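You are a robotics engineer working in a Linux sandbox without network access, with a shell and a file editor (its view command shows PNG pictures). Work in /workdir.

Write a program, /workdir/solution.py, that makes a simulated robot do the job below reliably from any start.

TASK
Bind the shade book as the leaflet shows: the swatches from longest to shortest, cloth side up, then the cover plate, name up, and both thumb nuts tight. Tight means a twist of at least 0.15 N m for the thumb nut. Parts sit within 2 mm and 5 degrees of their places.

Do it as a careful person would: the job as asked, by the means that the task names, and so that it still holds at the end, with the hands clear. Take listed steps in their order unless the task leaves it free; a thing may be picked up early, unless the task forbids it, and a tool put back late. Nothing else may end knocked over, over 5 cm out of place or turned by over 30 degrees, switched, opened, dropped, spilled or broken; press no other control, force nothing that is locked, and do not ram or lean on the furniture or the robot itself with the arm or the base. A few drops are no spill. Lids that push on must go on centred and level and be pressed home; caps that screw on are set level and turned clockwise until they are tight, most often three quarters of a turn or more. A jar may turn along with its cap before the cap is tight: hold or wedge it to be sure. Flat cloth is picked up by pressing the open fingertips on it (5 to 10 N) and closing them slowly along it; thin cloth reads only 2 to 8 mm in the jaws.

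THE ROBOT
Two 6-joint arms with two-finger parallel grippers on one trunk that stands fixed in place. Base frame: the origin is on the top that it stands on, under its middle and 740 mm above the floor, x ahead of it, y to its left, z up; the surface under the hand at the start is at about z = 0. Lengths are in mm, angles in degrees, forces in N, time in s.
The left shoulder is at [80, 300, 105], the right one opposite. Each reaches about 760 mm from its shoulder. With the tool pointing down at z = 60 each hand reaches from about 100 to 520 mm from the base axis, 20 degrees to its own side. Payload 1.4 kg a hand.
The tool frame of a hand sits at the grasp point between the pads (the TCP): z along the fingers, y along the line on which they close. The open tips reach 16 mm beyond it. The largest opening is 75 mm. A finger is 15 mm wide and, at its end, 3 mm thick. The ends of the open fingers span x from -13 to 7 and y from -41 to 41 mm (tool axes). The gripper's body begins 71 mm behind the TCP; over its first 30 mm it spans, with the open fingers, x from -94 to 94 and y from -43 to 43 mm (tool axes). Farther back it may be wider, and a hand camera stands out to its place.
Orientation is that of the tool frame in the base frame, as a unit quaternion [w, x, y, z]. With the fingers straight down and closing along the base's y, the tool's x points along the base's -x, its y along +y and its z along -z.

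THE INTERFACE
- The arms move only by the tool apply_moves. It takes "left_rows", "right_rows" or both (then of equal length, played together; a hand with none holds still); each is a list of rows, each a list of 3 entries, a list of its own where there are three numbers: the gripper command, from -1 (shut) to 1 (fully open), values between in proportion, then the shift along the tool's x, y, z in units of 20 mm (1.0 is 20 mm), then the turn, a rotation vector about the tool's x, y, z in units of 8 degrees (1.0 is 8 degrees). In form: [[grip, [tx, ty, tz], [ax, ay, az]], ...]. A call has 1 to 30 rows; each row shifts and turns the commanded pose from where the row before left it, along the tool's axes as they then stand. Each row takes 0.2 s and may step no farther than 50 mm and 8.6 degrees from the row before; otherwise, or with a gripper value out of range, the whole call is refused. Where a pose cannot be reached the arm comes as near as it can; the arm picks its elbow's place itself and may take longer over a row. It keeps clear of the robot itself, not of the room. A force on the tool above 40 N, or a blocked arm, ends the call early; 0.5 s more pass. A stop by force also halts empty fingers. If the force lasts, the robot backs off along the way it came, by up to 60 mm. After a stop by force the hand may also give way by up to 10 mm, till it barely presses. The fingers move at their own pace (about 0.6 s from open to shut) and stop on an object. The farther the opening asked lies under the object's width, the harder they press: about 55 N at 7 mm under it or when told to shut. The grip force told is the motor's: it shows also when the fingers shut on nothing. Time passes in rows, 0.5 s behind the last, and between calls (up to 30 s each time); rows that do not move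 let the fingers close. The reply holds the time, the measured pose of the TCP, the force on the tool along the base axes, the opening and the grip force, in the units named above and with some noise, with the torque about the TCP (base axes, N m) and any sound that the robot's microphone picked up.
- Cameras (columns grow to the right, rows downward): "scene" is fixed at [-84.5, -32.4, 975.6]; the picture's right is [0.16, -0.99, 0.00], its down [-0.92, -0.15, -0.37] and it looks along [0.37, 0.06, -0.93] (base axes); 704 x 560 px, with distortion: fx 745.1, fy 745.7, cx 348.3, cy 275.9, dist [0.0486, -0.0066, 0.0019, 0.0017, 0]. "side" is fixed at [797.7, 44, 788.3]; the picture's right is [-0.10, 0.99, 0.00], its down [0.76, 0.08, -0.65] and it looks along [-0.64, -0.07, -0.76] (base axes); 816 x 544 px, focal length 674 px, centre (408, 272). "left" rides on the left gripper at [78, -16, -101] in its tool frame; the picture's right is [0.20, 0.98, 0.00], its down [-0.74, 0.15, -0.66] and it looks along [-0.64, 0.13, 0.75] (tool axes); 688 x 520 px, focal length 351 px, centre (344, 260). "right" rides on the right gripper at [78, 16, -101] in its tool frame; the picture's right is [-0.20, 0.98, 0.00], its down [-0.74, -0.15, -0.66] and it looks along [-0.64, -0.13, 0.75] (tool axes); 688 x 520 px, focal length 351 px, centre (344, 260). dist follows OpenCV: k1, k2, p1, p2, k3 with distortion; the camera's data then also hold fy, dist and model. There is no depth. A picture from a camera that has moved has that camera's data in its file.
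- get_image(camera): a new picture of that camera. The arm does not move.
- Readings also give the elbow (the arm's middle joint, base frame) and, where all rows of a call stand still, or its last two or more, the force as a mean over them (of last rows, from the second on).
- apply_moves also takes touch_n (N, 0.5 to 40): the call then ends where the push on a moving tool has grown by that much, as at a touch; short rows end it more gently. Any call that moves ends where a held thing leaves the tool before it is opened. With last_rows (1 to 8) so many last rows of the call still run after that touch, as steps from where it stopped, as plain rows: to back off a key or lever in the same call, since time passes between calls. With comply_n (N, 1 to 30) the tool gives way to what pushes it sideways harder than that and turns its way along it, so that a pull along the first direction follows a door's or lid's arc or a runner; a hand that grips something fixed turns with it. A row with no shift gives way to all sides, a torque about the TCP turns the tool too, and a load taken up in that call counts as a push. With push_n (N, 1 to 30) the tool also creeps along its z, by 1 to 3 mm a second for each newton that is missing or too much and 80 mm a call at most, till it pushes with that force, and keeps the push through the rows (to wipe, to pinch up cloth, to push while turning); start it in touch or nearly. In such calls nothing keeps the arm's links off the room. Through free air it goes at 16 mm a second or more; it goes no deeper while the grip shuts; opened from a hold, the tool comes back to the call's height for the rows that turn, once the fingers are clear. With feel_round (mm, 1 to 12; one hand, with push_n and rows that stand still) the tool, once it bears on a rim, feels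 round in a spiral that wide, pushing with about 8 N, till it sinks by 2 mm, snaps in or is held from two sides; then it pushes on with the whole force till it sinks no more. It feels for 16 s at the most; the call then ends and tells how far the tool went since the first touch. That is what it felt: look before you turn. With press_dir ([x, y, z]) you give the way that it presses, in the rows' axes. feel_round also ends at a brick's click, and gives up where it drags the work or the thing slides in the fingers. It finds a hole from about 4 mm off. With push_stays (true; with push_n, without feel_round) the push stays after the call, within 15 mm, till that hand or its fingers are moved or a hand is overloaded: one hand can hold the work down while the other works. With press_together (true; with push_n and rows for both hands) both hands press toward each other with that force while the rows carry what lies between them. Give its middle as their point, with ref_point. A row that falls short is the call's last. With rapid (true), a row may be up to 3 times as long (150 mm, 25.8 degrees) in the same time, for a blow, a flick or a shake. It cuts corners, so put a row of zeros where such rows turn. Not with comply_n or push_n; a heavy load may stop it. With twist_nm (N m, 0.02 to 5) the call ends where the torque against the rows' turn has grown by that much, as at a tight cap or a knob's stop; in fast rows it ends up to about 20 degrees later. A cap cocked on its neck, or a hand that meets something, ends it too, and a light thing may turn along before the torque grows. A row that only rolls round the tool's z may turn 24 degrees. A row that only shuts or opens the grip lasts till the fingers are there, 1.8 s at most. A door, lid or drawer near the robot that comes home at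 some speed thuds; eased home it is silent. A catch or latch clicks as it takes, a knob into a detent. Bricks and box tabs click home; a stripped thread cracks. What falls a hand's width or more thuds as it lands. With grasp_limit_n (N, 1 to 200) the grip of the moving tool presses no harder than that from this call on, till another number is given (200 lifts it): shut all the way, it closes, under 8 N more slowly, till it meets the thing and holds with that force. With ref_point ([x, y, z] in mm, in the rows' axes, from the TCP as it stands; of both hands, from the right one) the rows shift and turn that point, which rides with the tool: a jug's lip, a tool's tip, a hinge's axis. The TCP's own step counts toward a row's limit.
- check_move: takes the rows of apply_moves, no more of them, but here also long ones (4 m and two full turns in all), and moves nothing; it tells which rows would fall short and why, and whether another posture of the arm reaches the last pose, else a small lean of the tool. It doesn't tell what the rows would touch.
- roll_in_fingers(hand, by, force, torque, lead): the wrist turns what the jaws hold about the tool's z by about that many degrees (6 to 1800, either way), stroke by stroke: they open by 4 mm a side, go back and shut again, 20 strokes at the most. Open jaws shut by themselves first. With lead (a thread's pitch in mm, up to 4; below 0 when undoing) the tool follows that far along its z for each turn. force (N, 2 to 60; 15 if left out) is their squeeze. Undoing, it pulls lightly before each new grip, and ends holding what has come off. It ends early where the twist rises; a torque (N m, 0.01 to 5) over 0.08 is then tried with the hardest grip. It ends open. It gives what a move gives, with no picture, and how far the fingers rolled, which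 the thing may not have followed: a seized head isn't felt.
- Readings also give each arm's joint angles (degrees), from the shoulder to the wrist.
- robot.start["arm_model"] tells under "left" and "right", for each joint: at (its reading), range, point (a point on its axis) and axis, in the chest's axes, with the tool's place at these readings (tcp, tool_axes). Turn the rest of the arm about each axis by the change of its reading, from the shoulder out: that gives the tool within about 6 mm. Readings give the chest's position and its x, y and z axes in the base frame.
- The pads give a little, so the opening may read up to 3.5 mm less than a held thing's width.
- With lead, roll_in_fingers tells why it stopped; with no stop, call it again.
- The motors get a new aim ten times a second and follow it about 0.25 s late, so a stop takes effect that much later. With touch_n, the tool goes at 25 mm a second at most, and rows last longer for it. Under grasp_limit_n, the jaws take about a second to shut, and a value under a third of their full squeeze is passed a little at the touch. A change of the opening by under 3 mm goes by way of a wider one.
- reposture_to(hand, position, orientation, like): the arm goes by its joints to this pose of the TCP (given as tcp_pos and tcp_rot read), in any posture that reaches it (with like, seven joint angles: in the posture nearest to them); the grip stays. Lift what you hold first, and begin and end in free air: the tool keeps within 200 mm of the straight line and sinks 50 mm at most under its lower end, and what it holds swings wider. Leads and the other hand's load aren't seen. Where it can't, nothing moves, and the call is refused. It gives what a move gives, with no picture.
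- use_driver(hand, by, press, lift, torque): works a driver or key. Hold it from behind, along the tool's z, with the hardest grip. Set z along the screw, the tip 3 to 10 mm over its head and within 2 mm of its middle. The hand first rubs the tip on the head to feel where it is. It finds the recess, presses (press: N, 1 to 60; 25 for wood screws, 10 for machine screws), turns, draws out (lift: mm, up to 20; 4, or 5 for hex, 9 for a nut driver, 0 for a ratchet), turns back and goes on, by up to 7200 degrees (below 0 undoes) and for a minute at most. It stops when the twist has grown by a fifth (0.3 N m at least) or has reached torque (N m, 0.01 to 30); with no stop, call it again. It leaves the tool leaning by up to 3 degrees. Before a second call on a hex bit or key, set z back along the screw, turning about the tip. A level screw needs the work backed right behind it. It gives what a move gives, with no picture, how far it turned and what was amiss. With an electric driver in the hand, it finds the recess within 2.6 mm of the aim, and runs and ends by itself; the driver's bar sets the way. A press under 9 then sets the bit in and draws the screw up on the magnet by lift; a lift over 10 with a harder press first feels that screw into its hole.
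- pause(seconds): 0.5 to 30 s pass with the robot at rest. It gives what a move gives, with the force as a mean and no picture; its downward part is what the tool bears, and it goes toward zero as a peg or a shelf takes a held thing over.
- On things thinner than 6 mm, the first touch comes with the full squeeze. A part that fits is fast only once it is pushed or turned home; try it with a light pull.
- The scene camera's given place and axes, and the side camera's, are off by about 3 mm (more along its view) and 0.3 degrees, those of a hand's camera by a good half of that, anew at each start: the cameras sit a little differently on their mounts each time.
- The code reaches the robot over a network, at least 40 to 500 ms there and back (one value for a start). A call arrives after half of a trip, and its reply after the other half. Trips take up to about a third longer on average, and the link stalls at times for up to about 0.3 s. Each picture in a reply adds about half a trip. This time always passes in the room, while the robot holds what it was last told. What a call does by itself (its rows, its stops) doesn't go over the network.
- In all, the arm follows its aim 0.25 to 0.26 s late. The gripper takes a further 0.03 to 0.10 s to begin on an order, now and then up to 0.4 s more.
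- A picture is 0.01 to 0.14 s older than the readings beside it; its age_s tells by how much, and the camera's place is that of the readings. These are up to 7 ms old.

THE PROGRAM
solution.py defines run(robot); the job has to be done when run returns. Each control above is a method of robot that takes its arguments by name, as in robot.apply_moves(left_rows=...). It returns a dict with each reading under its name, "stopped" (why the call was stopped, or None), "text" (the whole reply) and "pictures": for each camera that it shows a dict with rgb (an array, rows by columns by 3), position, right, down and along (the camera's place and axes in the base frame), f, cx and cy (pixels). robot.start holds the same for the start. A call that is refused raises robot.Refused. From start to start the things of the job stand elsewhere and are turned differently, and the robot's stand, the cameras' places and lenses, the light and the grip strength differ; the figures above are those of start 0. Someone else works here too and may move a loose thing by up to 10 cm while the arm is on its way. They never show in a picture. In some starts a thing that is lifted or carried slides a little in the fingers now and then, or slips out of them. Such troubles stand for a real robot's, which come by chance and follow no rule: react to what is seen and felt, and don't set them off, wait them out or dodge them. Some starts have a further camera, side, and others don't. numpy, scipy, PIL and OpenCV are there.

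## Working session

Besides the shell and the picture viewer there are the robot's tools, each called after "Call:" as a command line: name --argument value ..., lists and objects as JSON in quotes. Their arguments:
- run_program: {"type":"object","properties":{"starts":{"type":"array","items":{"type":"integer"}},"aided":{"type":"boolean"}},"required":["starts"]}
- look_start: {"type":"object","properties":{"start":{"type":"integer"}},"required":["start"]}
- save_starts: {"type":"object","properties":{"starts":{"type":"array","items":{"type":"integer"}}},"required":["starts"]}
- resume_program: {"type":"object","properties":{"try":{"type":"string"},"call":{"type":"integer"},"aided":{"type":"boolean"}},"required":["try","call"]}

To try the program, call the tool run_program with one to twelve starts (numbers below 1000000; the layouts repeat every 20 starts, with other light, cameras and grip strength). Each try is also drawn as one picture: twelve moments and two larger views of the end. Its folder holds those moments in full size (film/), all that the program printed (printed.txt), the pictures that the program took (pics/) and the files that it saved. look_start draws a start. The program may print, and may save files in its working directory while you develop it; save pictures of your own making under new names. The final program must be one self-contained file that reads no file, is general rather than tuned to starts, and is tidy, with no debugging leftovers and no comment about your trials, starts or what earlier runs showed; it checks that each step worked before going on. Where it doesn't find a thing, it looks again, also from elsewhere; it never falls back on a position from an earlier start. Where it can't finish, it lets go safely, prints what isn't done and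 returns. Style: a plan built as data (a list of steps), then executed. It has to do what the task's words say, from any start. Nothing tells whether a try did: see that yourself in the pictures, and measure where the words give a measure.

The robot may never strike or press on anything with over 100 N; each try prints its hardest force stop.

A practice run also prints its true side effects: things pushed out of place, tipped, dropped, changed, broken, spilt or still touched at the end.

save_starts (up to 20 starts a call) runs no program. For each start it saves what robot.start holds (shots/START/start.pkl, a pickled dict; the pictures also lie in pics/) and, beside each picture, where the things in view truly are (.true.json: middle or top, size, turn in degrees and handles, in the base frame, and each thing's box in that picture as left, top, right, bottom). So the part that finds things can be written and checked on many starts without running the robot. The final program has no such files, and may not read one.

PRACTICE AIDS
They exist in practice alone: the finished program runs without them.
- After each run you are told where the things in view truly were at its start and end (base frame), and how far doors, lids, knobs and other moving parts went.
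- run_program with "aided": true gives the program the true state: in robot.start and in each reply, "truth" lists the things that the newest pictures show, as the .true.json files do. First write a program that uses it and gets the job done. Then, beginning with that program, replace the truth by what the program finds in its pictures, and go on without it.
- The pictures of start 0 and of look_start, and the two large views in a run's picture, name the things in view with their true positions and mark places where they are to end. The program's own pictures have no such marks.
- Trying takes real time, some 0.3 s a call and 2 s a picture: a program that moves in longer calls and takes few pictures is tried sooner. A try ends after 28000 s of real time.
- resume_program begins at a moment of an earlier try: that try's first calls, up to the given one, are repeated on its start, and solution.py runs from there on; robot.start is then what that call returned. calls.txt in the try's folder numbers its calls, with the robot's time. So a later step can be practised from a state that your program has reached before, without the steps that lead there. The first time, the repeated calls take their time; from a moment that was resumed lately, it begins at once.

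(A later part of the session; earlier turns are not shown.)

```bash
cd /workdir; sed -n 520,1010p solution.py
```

```text
        prior = block_diag(*(np.linalg.inv(covariance) for covariance in loose.values()))
        self.step, self.information, found = np.zeros(len(prior)), prior, []

        def misfit(X, U, N):
            return ((view.project(X) - U) * N).sum(1)

        def advance(step):
            self.step = self.step + step
            for i, group in enumerate(groups):
                for thing, start in zip(group, starts[i]):
                    thing.T = moved(start, self.step[6 * i:6 * i + 6], pivots[i])

        advance(step)
        for reach in reaches:
            found = [(b, E, *find_edges(view, b, E, reach)) for b in used for E in [visible_edges(view, b, bodies)] if len(E)]
            if not found:
                break
            rows, residuals = [], []
            for body, E, U, N, W in found:
                X = carry(body.T, E[:, :3])
                r = misfit(X, U, N)
                g = np.stack([(misfit(X + 0.05 * e, U, N) - r) / 0.05 for e in np.eye(3)], 1)
                rows.append(np.hstack([np.c_[g, np.cross(X - pivot, g)] * (-1 if view in group else body in group)
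                                       for group, pivot in zip(groups, pivots)]))
                residuals.append(r)
            J, r, W = np.vstack(rows), np.concatenate(residuals), np.concatenate([f[4] for f in found])
            step = np.zeros(len(prior))
            for scale in np.geomspace(reach / 2, max(0.5, reach / 8), 8):
                w = W / (1 + ((r + J @ step) / scale) ** 2) ** 2 / max(1, 1.5 * scale) ** 2
                self.information = J.T @ (J * w[:, None]) + prior
                step = -np.linalg.solve(self.information, J.T @ (w * r) + prior @ self.step)
            advance(step)
        self.sought = {body: len(E) for body, E, *_ in found}
        self.matched = {body: float((np.exp(-(misfit(carry(body.T, E[:, :3]), U, N) / 1.1) ** 4) * np.minimum(3 * W, 1)).sum())
                        for body, E, U, N, W in found}

    def total(self):
        return sum(self.matched.values())

    def share(self, body=None):
        """The part of the edge points in sight that lie on an edge of the picture."""
        if body is None:
            return self.total() / max(sum(self.sought.values()), 12)
        return self.matched.get(body, 0) / max(self.sought.get(body, 0), 12)


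def aim_by_colour(view, bodies, span=7.0):
    """Turns the camera to where the bodies' colours agree best with the picture."""
    k = 4
    features = feature(cv2.resize(view.rgb, None, fx=1 / k, fy=1 / k, interpolation=cv2.INTER_AREA))
    h, w = features.shape[:2]
    free = cv2.resize(view.free, (w, h), interpolation=cv2.INTER_NEAREST)
    maps = np.stack([np.pad((cv2.GaussianBlur(likeness(features, c), (0, 0), 0.8) - 0.35) * free, 1) for c in range(len(MEAN))])
    points = np.vstack([np.c_[X, b.patches[:, 3]][~hidden(X, view.eye, bodies, b)]
                        for b in bodies for X in [carry(b.T, b.patches[:, :3])]])
    Y = carry(inv(view.T), points[:, :3])
    near = (Y[:, 2] > 30) & (np.abs(view.pixels(Y) - view.c) < view.c + 60).all(1)
    Y, colour = Y[near], points[near, 3].astype(int)
    weight = np.clip((200 / Y[:, 2]) ** 2, 0.1, 2) * np.where(colour == CLASS['wood'], 0.7, 1)
    grid = np.radians(np.linspace(-span, span, 19)) * view.f[0] / k
    du, dv = (a.ravel() for a in np.meshgrid(grid, grid))
    best, change = -np.inf, None
    for rise in (0, -8, 8):
        for roll in np.radians(np.linspace(-span, span, 7) * 0.8):
            shift, R = rise * view.T[2, :3], rot(UP * roll)
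            u = view.pixels((Y - shift) @ R) / k + 1
            score = maps[colour, np.clip(u[:, 1] + dv[:, None], 0, h + 1).astype(int),
                         np.clip(u[:, 0] + du[:, None], 0, w + 1).astype(int)] @ weight
            i = score.argmax()
            if score[i] > best:
                best, change = score[i], pose(R @ rot(np.array([dv[i], -du[i], 0]) * k / view.f[0]), shift)
    view.T = view.T @ change


def ground_plan(view, area, z, cell, bodies=()):
    """The picture laid on the level plane z: the points, their colours, and which of them are in sight."""
    x, y = np.meshgrid(np.arange(area[0], area[1], cell), np.arange(area[2], area[3], cell), indexing='ij')
    X = np.stack([x, y, np.full(x.shape, float(z))], -1)
    seen = view.shows(X) & ~hidden(X.reshape(-1, 3), view.eye, bodies, margin=2.0).reshape(x.shape)
    return X, feature(view.sample(view.project(X))), seen


def candidates(view, body, area, z, yaws, bodies=(), count=3, cell=3.0):
    """The level poses, best first, at which a flat body's pattern of colours shows in the picture."""
    X, features, seen = ground_plan(view, area, z, cell, bodies)
    colours = body.patches[:, 3].astype(int)
    main = np.bincount(colours).argmax()
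    x0, y0, _, x1, y1, _ = body.boxes[0]
    rim = np.array(rectangle(x0 - 7, x1 + 7, y0 - 7, y1 + 7, 0, None, 8))[:, :2]
    middle = np.array([(x0 + x1) / 2, 0])
    maps = {c: cv2.GaussianBlur((likeness(features, c) - 0.4) * seen, (0, 0), 0.7) for c in set(colours)}
    half, found = int((x1 - x0) / 2 / cell) + 9, []
    for yaw in yaws:
        R = rot(UP * np.radians(yaw))[:2, :2]
        score = 0
        for c, plane in maps.items():
            kernel = np.zeros((2 * half + 1, 2 * half + 1), np.float32)
            for points, weight in ((body.patches[colours == c, :2], 1.0 if c == main else 2.0), (rim, -1.0 * (c == main))):
                cells = np.round((points - middle) @ R.T / cell).astype(int) + half
                np.add.at(kernel, (cells[:, 0], cells[:, 1]), weight)
            score = score + cv2.filter2D(plane, -1, kernel, borderType=cv2.BORDER_CONSTANT)
        for _ in range(2):
            i, j = np.unravel_index(score.argmax(), score.shape)
            found.append((score[i, j], X[i, j, :2], yaw))
            score[max(0, i - 12):i + 13, max(0, j - 12):j + 13] = -np.inf
    kept = []
    for score, centre, yaw in sorted(found, key=lambda f: -f[0]):
        if score > 0 and all(np.linalg.norm(centre - c) > 30 or abs((yaw - y + 180) % 360 - 180) > 30 for c, y in kept):
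            kept.append((centre, yaw))
    return [level(*centre, z, yaw) @ pose(t=(-middle[0], 0, 0)) for centre, yaw in kept[:count]]


def brass_blobs(view, ignored):
    """For each plump patch of brass colour outside the ignored points' hull: the ray through its middle, and its pixels."""
    f = feature(cv2.GaussianBlur(view.rgb, (0, 0), 0.7))
    mask = ((f[..., 1] < -0.72) & (f[..., 0] > 0) & (f[..., 0] < 0.65) & (view.free > 0)).astype(np.uint8)
    if (carry(inv(view.T), ignored)[:, 2] > 10).all():
        cv2.fillConvexPoly(mask, cv2.convexHull(np.round(view.project(ignored)).astype(np.int32)), 0)
    _, _, stats, middles = cv2.connectedComponentsWithStats(cv2.morphologyEx(mask, cv2.MORPH_OPEN, np.ones((3, 3), np.uint8)))
    return [(view.ray(u), area) for u, (*_, w, h, area) in zip(middles[1:], stats[1:]) if area > max(25, 0.12 * max(w, h) ** 2)]


def on_ray(eye, ray, z):
    return eye + ray * (z - eye[2]) / min(ray[2], -0.05)


def fit_nut(view, nut, ray, bodies):
    """Finds how the nut on this ray lies, among all the ways that it can; gives the share of its edges that fit.

    Where its top gleams, only its near wall shows as brass: so it is also sought a little behind the ray.
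    """
    floors = {floor_under(on_ray(view.eye, ray, z), bodies) for z in range(6, 66, 3)}
    postures = [(tilt, 0, behind) for tilt in (0, 180) for behind in (9, 0)] + [
        (tilt, turn, 0) for tilt in (25, 50, 72, 90, 125) for turn in range(0, 360, 30)]
    trials = []
    for tilt, turn, behind in postures:
        for floor in floors:
            middle = on_ray(view.eye, ray, floor + Nut.rest(tilt)) + behind * unit(ray * [1, 1, 0])
            if min(abs(floor_under(middle + d, bodies) - floor) for d in ([3, 3, 0], [-3, -3, 0])) < 1:
                nut.T = pose(rot(UP * np.radians(turn)) @ rot([0, np.radians(tilt), 0]), middle)
                turning = 0.5 if tilt in (0, 180) else 12
                for reaches in ((8, 5, 3), (2, 2)):
                    nut.T[2, 3] = floor + Nut.rest(tilt_of(nut.T))
                    fit = Fit(view, bodies, [nut], {nut: spread((4, 4, 0.7, turning, turning, 12))}, reaches)
                    share = min(fit.share(), fit.total() / 40)
                    if share < 0.4:
                        break
                trials.append((share + 0.05 * (tilt in (0, 180)), nut.T))
        if (tilt, behind) == (180, 0) and trials and max(t[0] for t in trials) > 0.95:
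            break
    share, nut.T = max(trials, key=lambda t: t[0], default=(0.0, nut.T))
    return share


# ---------------------------------------------------------------- moving

FRICTION = np.radians([0.45, 1.4, 0.9, 0.95, 0.9, 0.75])  # how far each joint trails its command
OPEN = 75.0
SELF_ROOM = 18.0  # what the hand keeps from the robot itself where it can
HAND_RADIUS, WRIST_RADIUS = 125.0, 75.0  # what the hand's axis and the arm's joints keep from the wall
SHOULDER = np.eye(6)[1]


class Drift:
    """What an arm's readings miss, learnt from pictures by a Kalman filter.

    The state: the joints' offsets, the sag of shoulder and elbow, the place of the world's frame,
    and last a rest that fades as the arm moves on.
    """
    REST = spread((0.9, 0.9, 0.9, 0.2, 0.2, 0.2))
    PRIOR = block_diag(np.diag(np.radians([0.7, 1.2, 1.2, 2, 1.5, 1.5, 0.06, 0.08]) ** 2), spread((7, 7, 2, 0.3, 0.3, 0.3)), REST)

    def __init__(self, chain):
        self.chain, self.state, self.covariance, self.seen_at = chain, np.zeros(20), self.PRIOR.copy(), np.zeros(6)
        self.state[6:8] = np.radians(0.12)

    def kept(self, q):
        return 0.9 * np.exp(-np.abs(q - self.seen_at).max() / np.radians(8))

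    def design(self, q, kept=1.0):
        T, J, points = self.chain.forward(q)
        elbow, wrist = (points[2:4, :2] - points[1, :2]) @ unit(points[3, :2] - self.chain.foot) / 100
        world = np.eye(6)
        world[:3, 3:] = np.cross(np.eye(3), T[:3, 3] - [300, 0, 0]).T
        return np.c_[J, J[:, 1] * (1.25 * elbow + 1.9 * wrist - 7), J[:, 2] * (1.9 * (wrist - elbow) - 4.5), world, kept * np.eye(6)]

    def error(self, q):
        return self.design(q, self.kept(q)) @ self.state

    def arrive(self, q):
        """Moves the filter to these joint angles; gives the covariance of the tool's pose there."""
        fade = np.r_[np.ones(14), np.full(6, self.kept(q))]
        self.state, self.covariance, self.seen_at = self.state * fade, self.covariance * np.outer(fade, fade), q
        self.covariance[14:, 14:] += (1 - fade[-1] ** 2) * self.REST
        return self.design(q) @ self.covariance @ self.design(q).T

    def learn(self, step, covariance):
        H = self.design(self.seen_at)
        before = H @ self.covariance @ H.T
        gain = self.covariance @ H.T @ np.linalg.inv(before)
        self.state = self.state + gain @ step
        self.covariance = self.covariance - gain @ (before - covariance) @ gain.T


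class Arm:
    """One arm, commanded joint by joint. Poses are true ones: the readings with their drift put right."""

    def __init__(self, robot, side, start):
        self.robot, self.side, self.sign = robot, side, 1 if side == 'left' else -1
        self.chain = Chain(start['arm_model'][side], np.array(start['chest position']))
        self.drift = Drift(self.chain)
        self.read(start)
        self.restart()
        self.opening = self.gap
        self.camera, self.calibrated = inv(self.reading) @ View(start['pictures'][side]).T, False
        self.kick = np.radians([0.8, 2.0, 1.3, 1.0, 1.0, 0.9])
        self.load, self.hold = None, np.eye(4)
        self.parked = self.located = False
        self.wall = -abs(self.chain.foot[1]) - 2 * HAND_RADIUS  # taken to be close until the board is found

    def read(self, reply):
        w, x, y, z = reply[self.side + '_tcp_rot']
        self.reading = pose(Rotation.from_quat([x, y, z, w]).as_matrix(), reply[self.side + '_tcp_pos'])
        self.joints = np.radians(reply[self.side + '_joint angles'])[Chain.JOINTS]
        self.gap = float(reply[self.side + '_finger_gap'])
        self.torque = np.array(reply[self.side + '_ft_torque'])
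        self.place = {key: list(reply[f'{self.side}_{name}']) for key, name in
                      (('position', 'tcp_pos'), ('orientation', 'tcp_rot'), ('like', 'joint angles'))}

    def restart(self):
        """Notes that the command starts afresh from the measured pose: no bias is needed to make up for its creep."""
        self.command, self.bias = self.joints, np.zeros(3)

    def tool(self):
        return moved(self.reading, self.drift.error(self.joints), self.reading[:3, 3])

    def held(self):
        return self.tool() @ self.hold

    def spans(self, thing):
        """Whether the fingers stand as far apart as this thing is wide."""
        return thing.width - 5 < self.gap < thing.width + 3

    def solve(self, T, near=None, leaning=False):
        q = self.chain.solve(raised(T, -3), near, True) if near is None else near
        for _ in range(2):
            if q is not None:
                q = self.chain.solve(moved(T, -self.drift.error(q), T[:3, 3]), q, leaning)
        return q

    def joints_for(self, T, near=None):
        q = self.solve(T, near, True)
        if q is None:
            raise Trouble(f'the {self.side} hand cannot reach {np.round(T[:3, 3])}')
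        return q

    def suits(self, T, opening, need, bend=42.0):
        """Whether the arm reaches T with its elbow well bent, clear of the wall, and with this much room from the robot itself."""
        q = self.solve(T) if np.linalg.norm(T[:2, 3] - self.chain.foot) < 620 else None
        return (q is not None and q[2] > np.radians(bend) and self.self_room(q, opening) > need
                and min(backed(T, 95)[1, 3] - HAND_RADIUS, self.chain.forward(q)[2][:, 1].min() - WRIST_RADIUS) > self.wall)

    def self_room(self, q, opening=None, shifts=np.zeros((1, 3))):
        """How far the hand, shifted by each of the shifts, is from the robot's own foot, shoulder, upper arm and trunk."""
        T, _, points = self.chain.forward(q)
        half = (opening or (self.gap if self.load else self.opening)) / 2
        balls = np.array([(74, -17 * self.sign, -116, 46)] + [(x, side * y, z, radius) for side in (-1, 1) for x, y, z, radius in (
            (-2, half, 0, 35), (-9, half + 6, -58, 47), (-36, half + 11, 9, 17), (-66, half + 26, -31, 18),
            (4, 46, -94, 22), (-62, 18, -91, 59))])
        X, turret, upper = carry(T, balls[:, :3]) + shifts[:, None], rot(UP * q[0]), unit(points[2] - points[1])
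        boxes = ((X - points[0] * [1, 1, 0], (12, 85, 48)), ((X - points[1]) @ turret + [22, 0, 14], (33, 18, 25)), (X, (35, 35, 900)),
                 ((X - points[1]) @ np.c_[np.cross(turret[:, 1], upper), turret[:, 1], upper] - UP * 130, (21, 2, 143)))
        return (outside(np.array([np.abs(Y) - size for Y, size in boxes])) - balls[:, 3]).min((0, 2)).squeeze()

    def rows(self, path, split=True):
        rows, now = [], self.chain.forward(self.command)[0]
        grip = float(np.clip(self.opening / OPEN * 2 - 1, -1, 1))
        for q in path:
            goal = self.chain.forward(q)[0]
            shift, turn = goal[:3, 3] - now[:3, 3], rotvec(now[:3, :3].T @ goal[:3, :3])
            n = int(max(np.linalg.norm(shift) / 45, np.degrees(np.linalg.norm(turn)) / 8.3) * split) + 1
            for i in range(n):
                axes = now[:3, :3] @ rot(turn * i / n)
                rows.append([grip, (axes.T @ shift / n / 20).tolist(), (np.degrees(turn) / n / 8).tolist()])
            now = goal
        return rows

    def reaches(self, path):
        """Asks the robot whether it can follow the path."""
        picks = np.unique(np.linspace(0, len(path) - 1, 30).round().astype(int))
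        return 'short' not in self.robot.check_move(**{self.side + '_rows': self.rows([path[i] for i in picks], False)})['text']

    def play(self, path, slack=2 * FRICTION + np.radians(2.5), **options):
        """Commands the joint vectors one after the other, a row each unless the step is too long.

        Where the joints end more than the slack off, the arm has fallen short: its command then starts afresh.
        """
        rows, self.parked = self.rows(path), False
        for i in range(0, len(rows), 30):
            reply = self.robot.apply_moves(**{self.side + '_rows': rows[i:i + 30]}, **options)
            self.read(reply)
            if reply['stopped']:
                self.restart()
                raise Stopped(reply['stopped'])
        self.command = path[-1].copy()
        if (np.abs(self.joints - self.command) > slack).any():
            with contextlib.suppress(self.robot.Refused):
                self.read(self.robot.reposture_to(hand=self.side, **self.place))
            self.restart()
        if self.load and not self.spans(self.load):
            raise Trouble(f'the {self.load.name} slipped from the fingers')

    def set_opening(self, opening, **options):
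        self.opening = opening
        self.play([self.command], **options)

    def straight(self, T, step):
        """The joint vectors along the straight line to T."""
        q = self.joints
        A, B = self.chain.forward(q)[0], self.chain.forward(self.joints_for(T, q))[0]
        shift, turn = B[:3, 3] - A[:3, 3], rotvec(B[:3, :3] @ A[:3, :3].T)
        n, path = int(max(np.linalg.norm(shift) / step, np.degrees(np.linalg.norm(turn)) / 6)) + 1, []
        for k in np.arange(1, n + 1) / n:
            q = self.chain.solve(moved(A, np.r_[shift, turn] * k, A[:3, 3]), q, True)
            if q is None:
                raise Trouble(f'the {self.side} hand has no straight way to {np.round(T[:3, 3])}')
            path.append(q)
        return path

    def glide(self, T, step=8.0):
        """Moves in a straight line, each joint's command leading by its friction."""
        path = self.straight(T, step)
        lead = FRICTION * np.clip((path[-1] - self.joints) / np.radians(0.6), -1, 1)
        self.play([q + lead for q in path] + [path[-1] + lead])

    def follow(self, poses):
        """Moves through the poses, a row each, each joint's command leading by its friction."""
        path = list(itertools.accumulate(poses, lambda q, T: self.joints_for(T, q), initial=self.joints))
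        lead = FRICTION * np.clip(np.diff(path, axis=0) / np.radians(0.15), -1, 1)
        self.play([*(path[1:] + lead), path[-1] + lead[-1]], np.inf)

    def settle(self, T, way=None):
        """Moves to T and shakes the joints, ever less, into the middle of their friction bands."""
        way = way or self.straight(T, 20)
        q = way[-1]
        shake = [q + FRICTION * a for a in (-2.0, 1.8, -1.6, 1.4, -1.2, 1.0, -0.8, 0.6)]
        shake = [np.clip(s, *(self.chain.limits + np.radians([-2, 2])).T) for s in shake] + [q]
        for path in (way + shake, shake):
            self.play(path, 0.6 * FRICTION + np.radians(0.25))
            if (self.command == q).all():
                return

    def kept_clear(self, T, near, need):
        """The joint angles for the reading T, moved outward as far as the hand needs to keep clear of the robot."""
        outward, best = unit([*(T[:2, 3] - self.chain.foot), 0]), (-np.inf, None)
        for out in range(0, 130, 5):
            q = self.chain.solve(pose(t=outward * out) @ T, near, True)
            near = self.chain.solve_place(T[:3, 3] + outward * out, near) if q is None else q
            if near is not None:
                best = max(best, (self.self_room(near), near), key=lambda b: b[0])
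            if near is None or best[0] > need:
                break
        if best[1] is None:
            raise Trouble(f'the {self.side} hand has no way past {np.round(T[:3, 3])}')
        return best[1]

    def column(self, q, rise):
        """The joint vectors from q upward."""
        T, way, own = self.chain.forward(q)[0], [q], self.self_room(q)
        for dz in np.linspace(0, rise, int(max(0.0, rise) / 18 + 1.9))[1:]:
            way.append(self.kept_clear(raised(T, dz), way[-1], min(SELF_ROOM, own - 6 + 0.3 * dz)))
        return way

    def way_to(self, T, height):
        """Up to the height, across by the joints without sinking, and down to T."""
        way, down = self.column(self.joints, height - self.tool()[2, 3]), self.column(self.joints_for(T), height - T[2, 3])
        a, b = way[-1], down[-1]
        A, B = (self.chain.forward(q)[0] for q in (a, b))
        n = int(max(np.linalg.norm(B[:3, 3] - A[:3, 3]) / 35, np.degrees(np.abs(b - a).max()) / 7)) + 2
        for k in (1 - np.cos(np.arange(1, n) * np.pi / n)) / 2:
            q = a + (b - a) * k
            between = self.chain.forward(q)[0]
            between[2, 3] = A[2, 3] + (B[2, 3] - A[2, 3]) * k
            way.append(self.kept_clear(between, q, min(SELF_ROOM, self.self_room(a) + 100 * k, self.self_room(b) + 100 * (1 - k)) - 1))
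        return way[1:] + down[::-1]

    def travel(self, T, height):
        self.settle(T, self.way_to(T, height))

    def let_go(self, rise):
        self.load = None
        self.set_opening(min(OPEN, self.gap + 20))
        self.glide(raised(self.tool(), rise), 12)

    def park(self, bearing=30.0, radius=300.0):
        spot = self.chain.foot + radius * np.array([np.cos(np.radians(bearing)), self.sign * np.sin(np.radians(bearing))])
        spot[1] = max(spot[1], self.wall + HAND_RADIUS)
        axes = hand_axes(bearing_of(spot - self.chain.foot), 10)
        self.play(self.way_to(pose(axes, (*spot, 140)), 105), FRICTION + np.radians(0.6))
        self.parked = bearing

    def nudge(self, change):
        """Steps joints by a fraction of a degree with one short pulse, whose strength adapts."""
        before, active = self.joints, np.abs(change) > np.radians(0.06)
        way = np.sign(change) * active
        self.play([before, before + way * (self.kick + 1.2 * np.abs(change)), before + change * active])
        gone = (self.joints - before) * way
        self.kick += active * np.clip(0.6 * (np.abs(change) - gone), -np.radians(0.25), np.radians(0.15))
        self.kick += active * (gone < np.radians(0.05)) * np.radians(0.1)
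        self.kick = np.clip(self.kick, 0.8 * FRICTION, 3.5 * FRICTION)

    def lower(self, depth):
        """Sinks by the shoulder alone, so that the other joints stay stuck where they are."""
        q = self.joints
        change = -depth / self.chain.forward(q)[1][2, 1]
        n = int(abs(depth) / 3) + 1
        self.play([q + SHOULDER * (np.sign(change) * FRICTION[1] + change * k / n) for k in range(1, n + 1)])

    def descend(self, T):
        """Glides down to T, puts right what it missed sideways, and presses on if it is still too high."""
        self.glide(T, 6)
        miss = (T - self.tool())[:3, 3] * [1, 1, 0]
        if np.linalg.norm(miss) > 2.5:
            self.glide(pose(t=0.3 * miss) @ T, 2)
        self.sink_to(T[2, 3])

    def sink_to(self, z):
        """Presses on with the shoulder until the tool is down at this height."""
        for attempt in range(3):
            left = self.tool()[2, 3] - z
            if left < 1:
                return
            if attempt == 0:
                self.lower(left)
            else:
                self.play([self.command - SHOULDER * min(left, 5) / self.chain.forward(self.joints)[1][2, 1]])

    def lowered(self, depth):
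        """The rigid motion that `lower` makes."""
        _, J, _ = self.chain.forward(self.joints)
        return moved(np.eye(4), J[:, 1] * -depth / J[2, 1], self.tool()[:3, 3])

    def miss(self, goal, span):
        """How far the load will be from the goal once it is lowered to it: x, y, and the turn as a length."""
        T = self.lowered(self.held()[2, 3] - goal[2, 3]) @ self.held()
        return np.r_[goal[:2, 3] - T[:2, 3], np.radians((yaw_of(goal) - yaw_of(T) + 180) % 360 - 180) * span]

    def trim(self, goal, span):
        """Brings the load over the goal by small steps of the wrist; tells whether it got there."""
        for attempt in range(7):
            error = self.miss(goal, span)
            if np.hypot(*error[:2]) + abs(error[2]) < 0.4 + 0.06 * attempt:
                return True
            T, J, _ = self.chain.forward(self.joints)
            lever = (T @ self.hold)[:3, 3] - T[:3, 3]
            J = np.vstack([(J[:3] + np.cross(J[3:].T, lever).T)[:2], J[5] * (span or 100)])[:, 3:]
            self.nudge(np.r_[0, 0, 0, np.linalg.solve(J.T @ J + 100 * np.eye(3), J.T @ error)])
        return False

    def poise(self, goal, span, rise):
        """Gets nearer to where `lower` takes the load to the goal; tells whether it is there, with next to no move."""
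        error, height = self.miss(goal, span), self.held()[2, 3] - goal[2, 3]
        off = np.hypot(*error[:2]) + abs(error[2])
        if off > 5 or angle((self.lowered(height) @ self.held())[:3, 2], goal[:3, 2]) > 3 or not rise - 11 < height < rise + 20:
            self.settle(inv(self.lowered(rise)) @ goal @ inv(self.hold))
            return False
        return self.trim(goal, span) and off < 1.2

    def scrub(self, width):
        """Circles the wrist while the shoulder keeps pressing, so that a hole slips over the post that it rests on."""
        middle = self.command
        turns = np.arange(16) * np.pi / 4
        reach = FRICTION[3:] + np.array([width, width, 0.6 * width]) / 165
        self.play([middle + np.r_[0, 0, 0, reach * [np.cos(a), np.sin(a), np.cos(1.5 * a)]] for a in turns] + [middle])

    def swivel(self, point, pinch, lean, start, end, opening, **options):
        """Sets the opening, then turns the hand from one heading to another about the upright through the point.

        The pinch stays on the point. The joints take up their friction first, so that the turn itself is a clean one.
        """
        q, path = self.joints, []
        for heading in np.linspace(start, end, int(abs(end - start) / 7.5) + 2):
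            R = hand_axes(heading, lean)
            q = self.joints_for(pose(R, point - R @ pinch), q)
            path.append(q)
        lead = FRICTION * np.clip(np.gradient(path, axis=0) / np.radians(0.15), -1, 1)
        self.opening, path = opening, list(path + lead)
        self.play([self.command, path[0]], np.inf)
        self.play(path[1:] + path[-1:] * 3, **options)
```

```bash
cd /workdir; cat src/p4_job.py
```

```text
# ---------------------------------------------------------------- the scene

TABLE = (40.0, 640.0, -560.0, 560.0)
TRAVEL_HEIGHT = 98.0
NUT_PINCH = np.array([-1.5, 0.0, 10.5])  # where a nut's head sits between the pads
POSTS = {'far': HOLE_X, 'near': -HOLE_X}
ARM_BEARINGS = (30, 50, 5)  # where the arms are parked for one look of the scene camera after another
SEARCH_POINTS = [(x, side * y) for side in (-1, 1) for x, y in (
    (120, 400), (260, 430), (450, 420), (290, 290), (130, 190), (150, 30), (320, 110), (470, 160))]


@functools.cache
def hand_outline(opening):
    """Points on the hand, in the tool's frame, and the room that each should keep."""
    points = []
    for z in (14.7, 11, 7, 2, -4, -10, -20, -30, -40, -52):
        thickness, far = np.interp(-z, (-14.7, 8, 52), (2.7, 7, 36)), -6.3 - 0.82 * (14.7 - z)
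        points += [(x, side * (opening / 2 + y), z) for x in np.linspace(far, 5.5, 5) for y in (0, thickness) for side in (-1, 1)]
    points += [(x, y, z) for x, z in ((-94, -71), (-45, -71), (10, -71), (94, -88)) for y in (-43, 0, 43)]
    points = np.array(points)
    return points, np.interp(-points[:, 2], (-14.7, -11, 0, 60), (0, 1.2, 3, 9))


def lean_for(hold):
    """The lean at which the hand holds its load upright."""
    return float(np.degrees(np.arctan2(-hold[0, 2], -hold[2, 2])))


class Scene:
    """What is known of the things on the table, and the looks that keep it up to date."""

    def __init__(self, robot):
        self.robot = robot
        self.arms = [Arm(robot, side, robot.start) for side in ('right', 'left')]
        self.board, self.back, self.posts = Board(), Back(), Posts()
        self.plates = {name: Plate(name) for name in LENGTH}
        self.fixtures = Body('table and trunk', [], [], [[-300, -900, -50, 900, 900, 0], [-45, -45, 0, 45, 45, 900]])
        self.leaflet = Body('leaflet', [], [], [[0, -245, 0, 20, 245, 320]])
        self.known, self.stack, self.mounted = [], [], {}
        self.scene_fix = np.eye(4)

    def forget(self, thing):
        self.known = [body for body in self.known if body is not thing]
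        self.mounted = {post: nut for post, nut in self.mounted.items() if nut is not thing}
        thing.landmark = False

    def others(self, thing):
        return [body for body in (*self.known, self.fixtures, self.leaflet) if body is not thing]

    def hand_room(self, tool, opening, but, shifts=np.zeros((1, 3))):
        """How far the hand, shifted by each of the shifts, is from everything but one thing, beyond its margins."""
        (points, margins), others = hand_outline(opening), self.others(but)
        points = carry(tool, points)
        free, reach = room(points, others) - margins, np.linalg.norm(shifts, axis=1).max()
        near = free <= free.min() + 2 * reach
        return (room((points[near] + shifts[:, None]).reshape(-1, 3), others).reshape(len(shifts), -1) - margins[near]).min(1).squeeze()

    def clear_for(self, arm):
        for other in self.arms:
            if other is not arm and other.parked != ARM_BEARINGS[0]:
                other.park(ARM_BEARINGS[0])

    def picture(self, camera):
        return View(self.robot.get_image(camera=camera)['pictures'][camera])

    def overview(self, bearing=ARM_BEARINGS[0]):
        """The scene camera's picture, with the arms out of the way."""
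        for arm in self.arms:
            if arm.parked != bearing:
                arm.park(bearing)
        view = self.picture('scene')
        view.T = self.scene_fix @ view.T
        return view

    def close_views(self, point, distance):
        """Looks at a point with a hand's camera, from one side after another; yields the pictures."""
        for arm in sorted(self.arms, key=lambda a: np.linalg.norm(point[:2] - a.chain.foot)):
            for turn in (0, -55, 55):
                for back, lean in itertools.product((distance, 70), (15, 0, 30, -15, -30, 42)):
                    tool = backed(pose(hand_axes(bearing_of(point[:2] - arm.chain.foot) + turn, lean), point), back)
                    if arm.suits(tool, OPEN, SELF_ROOM) and self.hand_room(tool, OPEN, None) > 10:
                        self.clear_for(arm)
                        arm.opening = OPEN
                        arm.travel(tool, TRAVEL_HEIGHT)
                        yield self.look(arm)
                        break

    def searching(self):
        """Yields picture after picture to find something in: the scene camera's first, then the hands' from all round."""
        for bearing in ARM_BEARINGS:
            yield self.overview(bearing)
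        if 'side' in self.robot.start['pictures']:
            yield self.picture('side')
        for x, y in SEARCH_POINTS:
            yield from itertools.islice(self.close_views(np.array([x, y, 0.0]), 170), 1)

    def lay_out(self, T):
        self.board.T = T
        self.back.T = self.posts.T = self.board.cradle()
        self.leaflet.T = T @ pose(rot([0, np.radians(28), 0]), (172, 0, -BOARD_TOP))
        for plate in self.plates.values():
            plate.T = self.board.risers(plate)

    def survey(self):
        """Finds the board, and which plates lie on their risers."""
        view, plates = self.overview(), list(self.plates.values())
        best, found = 0.45, None
        for T in candidates(view, self.back, TABLE, BOARD_TOP + BACK_THICKNESS, range(-88, 90, 4)):
            self.lay_out(T @ pose(t=(-CRADLE, 0, -BACK_THICKNESS)))
            things = (self.board, *plates)
            for reaches in ((10, 7, 4), (4, 3, 2)):
                share = Fit(view, things, things, {things: spread((6, 6, 4, 0.3, 0.3, 2))}, reaches).share()
            if share > best:
                best, found = share, self.board.T
        if found is None:
            raise Trouble('the board is not in sight')
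        self.lay_out(level(*found[:2, 3], BOARD_TOP, yaw_of(found)))
        self.scene_fix = self.board.T @ inv(found) @ self.scene_fix
        view.T = self.board.T @ inv(found) @ view.T
        self.known = [self.board, self.back, self.posts, *plates]
        for arm in self.arms:
            arm.wall = carry(self.board.T, [0, -WALL, 0])[1]
        note('survey', best, self.board.T[:3, 3], yaw_of(self.board.T))
        self.review(view)

    def review(self, view, but=None):
        """Checks in the scene camera's picture that the waiting plates still lie where they did."""
        for plate in self.plates.values():
            if plate in self.known and plate not in self.stack and plate is not but:
                before = plate.T
                fit = Fit(view, self.known, [plate], {plate: spread((3, 3, 0.1, 0.1, 0.1, 2))}, (6, 4, 2))
                if fit.sought.get(plate, 0) < 40 or (fit.share() > 0.55 and np.abs(fit.step * [1, 1, 0, 0, 0, 80]).max() < 1.3):
                    plate.T = before
                    continue
                note('review', plate.name, fit.share(), fit.step)
                plate.landmark = False
                if fit.share() < 0.55:
                    self.forget(plate)
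                    if not self.spot(view, plate):
                        plate.T = before
                        self.known.append(plate)

    def fit_plate(self, view, plate, guesses, doubt, reaches):
        """Fits a plate that may lie anyhow on top of the rest, from each of the guesses.

        Gives how many of its edge points the best fit has matched, and their share of those in sight.
        """
        best = (0.0, 0.0, plate.T)
        for plate.T in guesses:
            Fit(view, [], [plate], {plate: doubt}, reaches)
            fit = Fit(view, [], [plate], {plate: doubt}, (4, 3, 2))
            facing = angle(plate.T[:3, 2], view.eye - plate.pivot) < 78
            if plate.T[2, 2] > 0 and facing and fit.total() > best[0] and plate.shows_its_colour(view):
                best = fit.total(), fit.share(), plate.T
        total, share, plate.T = best
        return total, share

    def spot(self, view, plate):
        """Searches the scene camera's whole picture for a plate, and lets it come to rest on what lies below.

        The cover's outline is the same both ways round: it is taken not to have turned about since it was last seen.
        """
        yaws = yaw_of(plate.T) + np.arange(-84, 85, 6) if plate.name == 'cover' else range(0, 360, 6)
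        guesses = [pose(t=unit(view.eye - T[:3, 3]) * rise) @ plate.tipped(T, roll, 0)
                   for T in candidates(view, plate, TABLE, 28, yaws, [self.leaflet], 4)
                   for rise, roll in ((0, 0), (25, 0), (8, -25), (8, 25), (8, -50), (8, 50))]
        before = plate.T
        if self.fit_plate(view, plate, guesses, spread((5, 5, 6, 10, 10, 5)), (7, 5, 3))[0] < 0.4 * len(plate.edges):
            plate.T = before
            return False
        ray, under = unit(plate.T[:3, 3] - view.eye), plate.underside()
        below = [body for body in self.others(plate) if body is not self.posts]
        shift = next((s for s in range(-40, 40) if room(under + s * ray, below).min() < 0), 0)
        plate.T, plate.landmark = pose(t=shift * ray) @ plate.T, False
        self.known.append(plate)
        note('spot', plate.name, plate.T[:3, 3], np.degrees(rotvec(plate.T[:3, :3])), shift)
        return True

    def calibrate(self, arm, view):
        """Finds where the hand's camera sits from where it shows the fingertips."""
        tips, best = Fingertips(arm.gap), 0.55
        for offset in [(0, 0, 0), (0, 2.5, 0), (0, -2.5, 0), (2, 0, 2), (-2, 0, -2)]:
            tips.T = arm.reading @ pose(t=offset)
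            share = Fit(view, [], [tips], {tips: spread((3, 3, 3, 0.01, 0.01, 0.01))}, (12, 8, 5, 3, 2)).share()
            if share > best:
                best, arm.camera, arm.calibrated = share, inv(tips.T) @ view.T, share > 0.75

    def look(self, arm):
        """Takes a picture with the hand's camera and finds from it where the hand and its load truly are."""
        arm.read(self.robot.pause(seconds=0.5))
        view = self.picture(arm.side)
        if not arm.calibrated and arm.gap > 60:
            self.calibrate(arm, view)
        doubt = arm.drift.arrive(arm.joints)
        view.T, view.pivot = arm.tool() @ arm.camera, arm.tool()[:3, 3]
        view.cover_gripper(arm.tool(), arm.gap)
        if arm.load:
            self.see_load(arm, view)
        guess, scenery = view.T, [body for body in self.known if body.landmark]
        fit = Fit(view, self.known, scenery, {view: doubt}, (8, 5, 3, 2))
        if not arm.located or (fit.share() < 0.45 and sum(fit.sought.values()) > 150):
            view.T = guess
            aim_by_colour(view, scenery)
            Fit(view, self.known, scenery, {view: spread((6, 6, 6, 3, 3, 3))}, (12, 8, 5))
            step, view.T = motion(guess, view.T, view.pivot), guess
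            wider = Fit(view, self.known, scenery, {view: doubt}, (5, 3, 2), step)
            if wider.total() > max(90, fit.total()):
                fit = wider
        view.sure = fit.share() > 0.45 and fit.total() > (20 if arm.located else 90)
        view.fit = fit
        if view.sure:
            arm.drift.learn(fit.step, np.linalg.inv(fit.information))
            arm.located = True
        view.T = arm.tool() @ arm.camera
        if arm.load:
            arm.load.T = arm.held()
        return view

    def see_load(self, arm, view):
        """Finds how the load lies in the fingers."""
        load, tool, pinch = arm.load, arm.tool(), carry(arm.tool(), NUT_PINCH)
        close = (0.4, 0.3, 0.4, 0.5, 1, 0.5) if isinstance(load, Nut) else (3, 1, 3, 3, 4, 2)
        trials = [(close, 0, 0)] + [((3, 1, 3, 3, 6, 2), dx, turn) for dx in (0, -7, 7) for turn in (0, -10, 10, -22, 22)]
        best, found = 0.0, None
        for sigmas, dx, turn in trials:
            load.T = moved(tool @ arm.hold, np.r_[tool[:3, 0] * dx, tool[:3, 1] * np.radians(turn)], pinch)
            share = Fit(view, [], [load], {load: spread(sigmas, tool[:3, :3], load.pivot - pinch)}, (12, 8, 5, 3, 2)).share()
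            if share > best:
                best, found = share, load.T
            if best > 0.75:
                break
        view.held = best
        if best < 0.45:
            raise Trouble(f'the {load.name} is not seen in the fingers')
        load.T, arm.hold = found, inv(tool) @ found

    def refit_book(self, view):
        """The back has some play in its cradle: finds where it lies now."""
        book = (self.back, self.posts, *self.stack, *self.mounted.values())
        Fit(view, self.known, [body for body in self.known if body.landmark],
            {view: spread((0.5, 0.5, 0.5, 0.1, 0.1, 0.1)), book: spread((0.7, 0.7, 0.01, 0.01, 0.01, 0.25))}, (4, 3, 2))
        note('book', (inv(self.board.cradle()) @ self.back.T)[:3, 3], yaw_of(self.back.T) - yaw_of(self.board.T))

    def align(self, arm, meet, span, holds):
        """Hovers with the load over a pose in the back's frame, so that lowering it takes it there; gives that pose."""
        for _ in range(6):
            view = self.look(arm)
            if not view.sure:
                raise Trouble('the board is not seen from over the posts')
            if not holds():
                raise Trouble(f'the {arm.load.name} has slid in the fingers')
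            self.refit_book(view)
            if arm.poise(self.back.T @ meet, span, 15):
                break
        return self.back.T @ meet

    def thread(self, arm, meet, span, sunk, holds):
        """Slips the load over the posts, whose tips it reaches at the pose `meet` in the back's frame, by more than `sunk`.

        `holds` tells whether the load still lies in the fingers well enough for that.
        """
        arm.travel(raised(self.back.T @ meet, 16) @ inv(arm.hold), TRAVEL_HEIGHT + 4)
        for _ in range(4):
            goal = self.align(arm, meet, span, holds)
            arm.lower(arm.held()[2, 3] - goal[2, 3] + 11)
            for width in (1.5, 3.0, None):
                note('in', (inv(goal) @ arm.held())[:3, 3], np.degrees(rotvec(arm.held()[:3, :3])))
                if arm.held()[2, 3] < goal[2, 3] - sunk:
                    return
                if width:
                    arm.scrub(width)
            arm.settle(raised(goal, 16) @ inv(arm.hold))
        raise Trouble(f'the {arm.load.name} does not go on')
```

```bash
cd /workdir; cat src/p5_plates.py src/p7_plan.py
```

```text
# ---------------------------------------------------------------- the plates

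Grasp = collections.namedtuple('Grasp', 'cost arm x lean hold opening direct', defaults=[None] * 6)
EASY = 140.0  # a grasp that costs less is tried before the plate is dragged to a better place
DRAG_OPENING, DRAG_DEPTH = 36.0, 8.0


def plate_hold(plate, x, aside, lean, under):
    """The tool's pose on a plate, with the fingertips reaching so far under its underside."""
    tip = FINGER_END * np.cos(np.radians(lean)) + 5.8 * abs(np.sin(np.radians(lean)))
    return pose(hand_axes(0, lean), (x, aside, tip - plate.thickness - under))


def pressing(plate, T, turn, lean):
    """The tool's pose with both fingertips on the lower half of a plate that lies at T."""
    R, point = hand_axes(yaw_of(T) + turn, lean), carry(T, [plate.middle, np.clip(-40 * T[2, 1], -12, 12), 0])
    return pose(R, point - R[:, 2] * FINGER_END + UP * 6 * (abs(T[2, 1]) + abs(R[2, 0])))


def slide(plate, bearing, bodies):
    """The poses, 5 mm apart, that a plate sinks into as it is dragged along, until something stops it."""
    start, path, depths = plate.T, [], np.arange(-3, 5, 0.75)
    while len(path) < 36:
        plate.T = pose(t=5 * level(0, 0, 0, bearing)[:3, 0]) @ plate.T
        X = plate.underside()
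        inside = room((X[:, None] - np.outer(depths, UP)).reshape(-1, 3), bodies).reshape(len(X), -1) < 0
        if inside[:, 0].any():
            break
        middle, free = X.mean(0), np.where(inside.any(1), depths[inside.argmax(1) - 1], depths[-1])
        rises = np.c_[np.ones(len(X)), np.cross(X - middle, UP)[:, :2]]
        step = linprog([1, 0, 0], -rises, free, bounds=[(-5, 1.5), (-0.15, 0.15), (-0.15, 0.15)]).x
        if step is None:
            break
        plate.T = moved(plate.T, np.r_[0, 0, step, 0], middle)
        path.append(plate.T)
    plate.T = start
    return path


class PlateWork:
    """Takes a plate from wherever it lies and slips it on the posts."""

    def __init__(self, scene):
        self.scene, self.misses, self.drags = scene, collections.defaultdict(list), collections.Counter()

    def seat(self, plate):
        """Where the plate belongs."""
        return raised(self.scene.back.T, sum(p.thickness for p in self.scene.stack) + plate.thickness)

    def find(self, plate):
        scene = self.scene
        for i, view in enumerate(scene.searching()):
            if scene.spot(view, plate):
                if i < len(ARM_BEARINGS):
                    scene.review(view, but=plate)
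                if self.inspect(plate, view.eye):
                    return
                scene.forget(plate)
        raise Trouble(f'the {plate.name} plate is not in sight')

    def inspect(self, plate, eye):
        """Looks closely at a plate that a camera at `eye` has spotted, to tell its height and tilt."""
        point = carry(plate.T, [plate.middle / 2 - 15, 0, 0])
        guesses = [pose(t=unit(point - eye) * shift) @ plate.tipped(plate.T, roll, 0)
                   for shift in (0, -9, 9, -20) for roll in (0, -18, 18, -36, 36)]
        for view in itertools.islice(self.scene.close_views(point, 80), 3):
            _, share = self.scene.fit_plate(view, plate, guesses, spread((5, 5, 5, 8, 8, 4)), (14, 10, 6))
            note('inspect', share, plate.T[:3, 3], np.degrees(rotvec(plate.T[:3, :3])))
            if share > 0.62:
                below = self.scene.others(plate)
                plate.T = raised(plate.T, next((dz for dz in range(5) if room(plate.underside() + UP * dz, below).min() > -0.7), 0))
                return True
            plate.T = guesses[0]
        return False

    def grasp(self, plate, limit=np.inf):
        """The best way to take the plate, if one costs less than the limit; a direct one can go straight on to the posts."""
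        scene, tried, spots = self.scene, self.misses[plate], {-8.0, 14.0, *np.arange(-32.0, plate.tail + 10, -22)}
        options = [(abs(lean - 14) + 0.2 * abs(x + 8) + 0.5 * (OPEN - opening) + abs(aside)
                    + 25 * sum(abs(x - t[0]) < 15 for t in tried) + 15 * sum(abs(lean - t[1]) < 8 for t in tried)
                    - 0.02 * arm.sign * (plate.T[1, 3] - scene.back.T[1, 3]), arm, x, lean, opening, aside)
                   for arm in scene.arms for x in spots for lean in (-20, -10, 0, 7, *range(14, 37, 3))
                   for opening, aside in ((OPEN, 0), (66, 0), (66, -2.5), (66, 2.5))]

        @functools.cache
        def depth(x, lean):
            unders = np.array([3.5, 2, 1, 0, -1, -2])
            free = scene.hand_room(plate.T @ plate_hold(plate, x, 0, lean, 0), plate.width + 1, plate, np.outer(-unders, plate.T[:3, 2]))
            return unders[free > 0].max(initial=-np.inf)

        places = {'here': (plate.T, 45), 'posts': (self.seat(plate), 60 - self.seat(plate)[2, 3] + scene.back.T[2, 3]),
                  'risers': (scene.board.risers(plate), 30)}

        @functools.cache
        def reached(arm, x, lean, place):
            T, rise = places[place]
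            return all(arm.suits(raised(T, dz) @ plate_hold(plate, x, 0, lean, 3.5), OPEN, 8, 48) for dz in (0, rise))

        best, loose = Grasp(limit), [p for p in scene.others(plate) if isinstance(p, Plate) and p not in scene.stack]
        for cost, arm, x, lean, opening, aside in sorted(options, key=lambda o: o[0]):
            if cost > best.cost:
                break
            under = depth(x, lean)
            direct = x > -40 and under > 1.5
            cost += max(0, 2 - under) * (10 + 0.5 * abs(lean))
            if cost + 60 * (not direct) >= best.cost:
                continue
            tool = plate.T @ plate_hold(plate, x, aside, lean, under)
            lands_on_another, takes_another = (room(carry(raised(tool, -4), hand_outline(gap)[0]), loose).min() < 0.7
                                               for gap in (opening + 5, plate.width - 4))
            cost += 45 if lands_on_another else 100 * takes_another
            cramped = max(0.0, 0.5 * (under > 3) - scene.hand_room(tool, opening + 2, plate))
            if cramped < 6 and cost + 12 * cramped + 60 * (not direct) < best.cost and reached(arm, x, lean, 'here'):
                direct = direct and reached(arm, x, lean, 'posts')
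                cost += 12 * cramped + 60 * (not direct)
                if cost < best.cost and (direct or reached(arm, x, lean, 'risers')):
                    best = Grasp(cost, arm, x, lean, plate_hold(plate, x, aside, lean, min(3.5, under + 2)), opening, direct)
        return best

    def drag_along(self, plate, path):
        """An arm and the poses of its tool that drag the plate along the path, or None."""
        scene = self.scene
        for lean, arm, turn in itertools.product((10, 25, -10, 35), sorted(
                scene.arms, key=lambda a: np.linalg.norm(plate.T[:2, 3] - a.chain.foot)), (90, -90)):
            poses = [pressing(plate, T, turn, lean) for T in (plate.T, *path)]
            if (all(arm.suits(raised(T, dz), DRAG_OPENING, 10) for T in (poses[0], poses[-1]) for dz in (0, 30))
                    and all(scene.hand_room(T, DRAG_OPENING, plate) > 0 for T in poses)):
                return arm, poses
        return None

    def shortest_drag(self, plate, limit):
        """The shortest drag after which a grasp costs less than the limit, or None."""
        start = plate.T
        slides = [slide(plate, yaw_of(start) + turn, self.scene.others(plate)) for turn in range(0, 360, 30)]
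        for path in sorted((s[:n] for s in slides for n in {6, 10, 14, 20, 27, len(s) - 1} if 4 < n < len(s)), key=len):
            plate.T = path[-2]
            better, plate.T = self.grasp(plate, limit), start
            drag = better.arm and self.drag_along(plate, path)
            if drag:
                note('  drag', len(path), bearing_of((path[-1] - start)[:3, 3]), tilt_of(path[-2]), better.cost)
                return drag
        return None

    def drag(self, plate, arm, poses):
        """Presses two fingertips on the plate and draws it along."""
        scene, planned = self.scene, plate.T
        scene.clear_for(arm)
        arm.opening = DRAG_OPENING
        arm.travel(raised(poses[0], 28), TRAVEL_HEIGHT)
        self.see(arm, plate)
        poses = [plate.T @ inv(planned) @ poses[0], *poses[1:]]
        scene.forget(plate)
        arm.descend(poses[0])
        arm.follow([raised(T, -DRAG_DEPTH) for T in poses])
        note('dragged', (arm.tool() - poses[-1])[:3, 3])
        arm.glide(raised(arm.tool(), 35), 12)

    def see(self, arm, plate):
        doubt = spread((3, 3, 1.5, 1, 1, 2) if plate.landmark else (3, 3, 3, 3, 2, 2))
        if Fit(self.scene.look(arm), self.scene.known, [plate], {plate: doubt}, (8, 5, 3, 2)).share() < 0.5:
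            self.scene.forget(plate)
            raise Trouble(f'the {plate.name} plate is not where it was')

    def straddle(self, arm, plate, hold):
        """Brings the open fingers down on both sides of a plate that lies with room around it."""
        for _ in range(3):
            self.see(arm, plate)
            off = (inv(plate.T) @ arm.tool() - hold)[:3, 3]
            if np.hypot(*off[:2]) < 5 and off[2] < 36:
                break
            arm.settle(plate.T @ raised(hold, 26))
        plate.landmark = False
        arm.descend(plate.T @ hold)

    def ease_over(self, arm, plate, hold):
        """Does the same for a plate that lies awkwardly: the fingertips come down true, and close in while they press on."""
        arm.hold = pose(t=UP * FINGER_END)
        for _ in range(5):
            self.see(arm, plate)
            if arm.poise(plate.T @ hold @ arm.hold, 15, 24):
                break
        plate.landmark = False
        arm.lower(arm.held()[2, 3] - (plate.T @ hold @ arm.hold)[2, 3] + 1)
        for spare in (9, 5, 2):
            arm.set_opening(plate.width + spare)
            note('easing', spare, (inv(plate.T) @ arm.tool() - hold)[:3, 3], arm.gap)
            arm.sink_to((plate.T @ hold)[2, 3])

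    def pick(self, plate, grasp):
        scene, (_, arm, x, lean, hold, opening, direct) = self.scene, grasp
        note('grasp', grasp.cost, arm.side, x, lean, hold[:3, 3], opening, direct, 'tilt', tilt_of(plate.T))
        scene.clear_for(arm)
        arm.opening = opening
        arm.travel(raised(plate.T @ hold, 26 if arm.located else 55), TRAVEL_HEIGHT)
        (self.straddle if direct and tilt_of(plate.T) < 8 else self.ease_over)(arm, plate, hold)
        arm.hold = inv(arm.tool()) @ plate.T
        note('closing', inv(arm.hold)[:3, 3] - hold[:3, 3])
        if carry(inv(arm.hold), [(dx, 0, FINGER_END) for dx in (-6, 6)])[:, 2].min() < -0.5:
            arm.set_opening(0)
        missed = arm.opening or not arm.spans(plate)
        if missed or not direct:
            self.misses[plate].append((x, lean))
        if missed:
            scene.forget(plate)
            arm.set_opening(opening)
            raise Trouble(f'the fingers missed the {plate.name} plate')
        pinch, along = carry(arm.hold, [x, 0, 0]), arm.hold[:3, 0]
        arm.load, arm.hold = plate, moved(arm.hold, np.r_[0, -pinch[1], 0, np.cross(along, along * [1, 0, 1])], pinch)

    def put_back(self, arm):
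        """Lays the held plate on its own risers, from where it can be taken afresh."""
        scene, plate = self.scene, arm.load
        home = scene.board.risers(plate)
        arm.glide(raised(arm.tool(), max(0.0, TRAVEL_HEIGHT - arm.tool()[2, 3])), 12)
        scene.look(arm)
        height = arm.tool()[2, 3] + max(0.0, 68 - plate.underside()[:, 2].min())
        arm.travel(raised(home, 24) @ inv(arm.hold), height)
        scene.look(arm)
        arm.descend(home @ inv(arm.hold))
        note('put back', (inv(home) @ arm.held())[:3, 3], np.degrees(rotvec(arm.held()[:3, :3])))
        plate.T = level(*arm.held()[:2, 3], home[2, 3], yaw_of(arm.held()))
        self.misses.pop(plate, None)
        arm.let_go(30)

    def in_place(self, plate):
        off = (inv(self.seat(plate)) @ plate.T)[:3, 3]
        return np.hypot(*off[:2]) < 3 and off[2] < 2.5 and abs(yaw_of(inv(self.seat(plate)) @ plate.T)) < 3

    def slip_on(self, arm):
        scene, plate = self.scene, arm.load
        meet = level(0, 0, POST_HEIGHT + plate.thickness - 1)
        scene.thread(arm, meet, HOLE_X, 4, lambda: arm.suits(raised(scene.back.T @ meet, 12) @ inv(arm.hold), plate.width, 0, 36))
        low = raised(self.seat(plate), 3) @ inv(arm.hold)
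        arm.glide(low, 5)
        arm.sink_to(low[2, 3] + 2)
        note('down', (inv(self.seat(plate)) @ arm.held())[:3, 3], np.degrees(rotvec(arm.held()[:3, :3])))
        arm.let_go(TRAVEL_HEIGHT - arm.tool()[2, 3])
        plate.T = self.seat(plate)
        view = scene.look(arm)
        share = Fit(view, scene.known, [plate], {plate: spread((3, 3, 3, 2, 2, 2))}, (8, 5, 3, 2)).share()
        note('placed', share, (inv(self.seat(plate)) @ plate.T)[:3, 3], np.degrees(rotvec(plate.T[:3, :3])))
        if share < 0.5 or not self.in_place(plate):
            scene.forget(plate)
            raise Trouble(f'the {plate.name} plate does not lie in its place')
        return view

    def bind(self, name):
        scene, plate, view = self.scene, self.scene.plates[name], None
        for _ in range(6):
            if plate not in scene.known:
                self.find(plate)
            if self.in_place(plate):
                plate.T, plate.landmark = self.seat(plate), True
                scene.stack.append(plate)
                return scene.refit_book(view) if view else None
            grasp = self.grasp(plate)
            drag = grasp.cost > EASY + 25 * self.drags[plate] and self.shortest_drag(plate, min(grasp.cost - 20, EASY))
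            if drag:
                self.drags[plate] += 1
                self.drag(plate, *drag)
            elif grasp.arm:
                self.pick(plate, grasp)
                view = self.slip_on(grasp.arm) if grasp.direct else self.put_back(grasp.arm)
            else:
                scene.forget(plate)
                raise Trouble(f'no hand can get at the {plate.name} plate')
        raise Trouble(f'the {plate.name} plate does not come to lie where a hand can take it to the posts')


# ---------------------------------------------------------------- the plan

PLAN = [('survey',), *(('bind', name) for name in LENGTH), ('fasten', 'far'), ('fasten', 'near'), ('retighten', 'far')]
ATTEMPTS = 8


class Job:
    def __init__(self, robot):
        self.scene = Scene(robot)
        self.plates, self.nuts = PlateWork(self.scene), NutWork(self.scene)
        self.actions = {'survey': self.scene.survey, 'bind': self.plates.bind, 'fasten': self.nuts.fasten,
                        'retighten': self.nuts.fasten}
        self.mishaps = (Trouble, robot.Refused, np.linalg.LinAlgError)

    def attempt(self, action, *what):
        """Tells whether the step got done; after each mishap it starts afresh."""
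        for _ in range(ATTEMPTS):
            try:
                self.actions[action](*what)
                return True
            except self.mishaps as mishap:
                print(action, *what, '-', mishap)
                note('TROUBLE', action, what, mishap)
                self.stand_clear()
        return False

    def stand_clear(self):
        """Puts down what the hands hold and takes them out of the way."""
        for arm in self.scene.arms:
            for step in (self.put_back, self.put_back, self.let_go, Arm.park):
                try:
                    if not arm.parked:
                        step(arm)
                except self.mishaps as mishap:
                    print('clearing the', arm.side, 'hand -', mishap)
                    note('TROUBLE clearing', mishap)

    def put_back(self, arm):
        if arm.load and arm.spans(arm.load):
            (self.nuts if isinstance(arm.load, Nut) else self.plates).put_back(arm)

    def let_go(self, arm):
        load, arm.load = arm.load, None
        if load:
            self.scene.forget(load)
            if arm.spans(load):
                here = arm.tool() @ arm.hold
                arm.glide(raised(arm.tool(), floor_under(here[:3, 3], self.scene.known) + 12 - here[2, 3]), 6)
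        if arm.opening < max(arm.gap - 5, 1):
            arm.let_go(20)


def run(robot):
    job = Job(robot)
    for i, step in enumerate(PLAN):
        if not job.attempt(*step):
            print('Not done:', '; '.join(' '.join(step) for step in PLAN[i:]))
            break
        checkpoint(job, step)
    else:
        print('The book is bound and both nuts are tight.')
    job.stand_clear()
```

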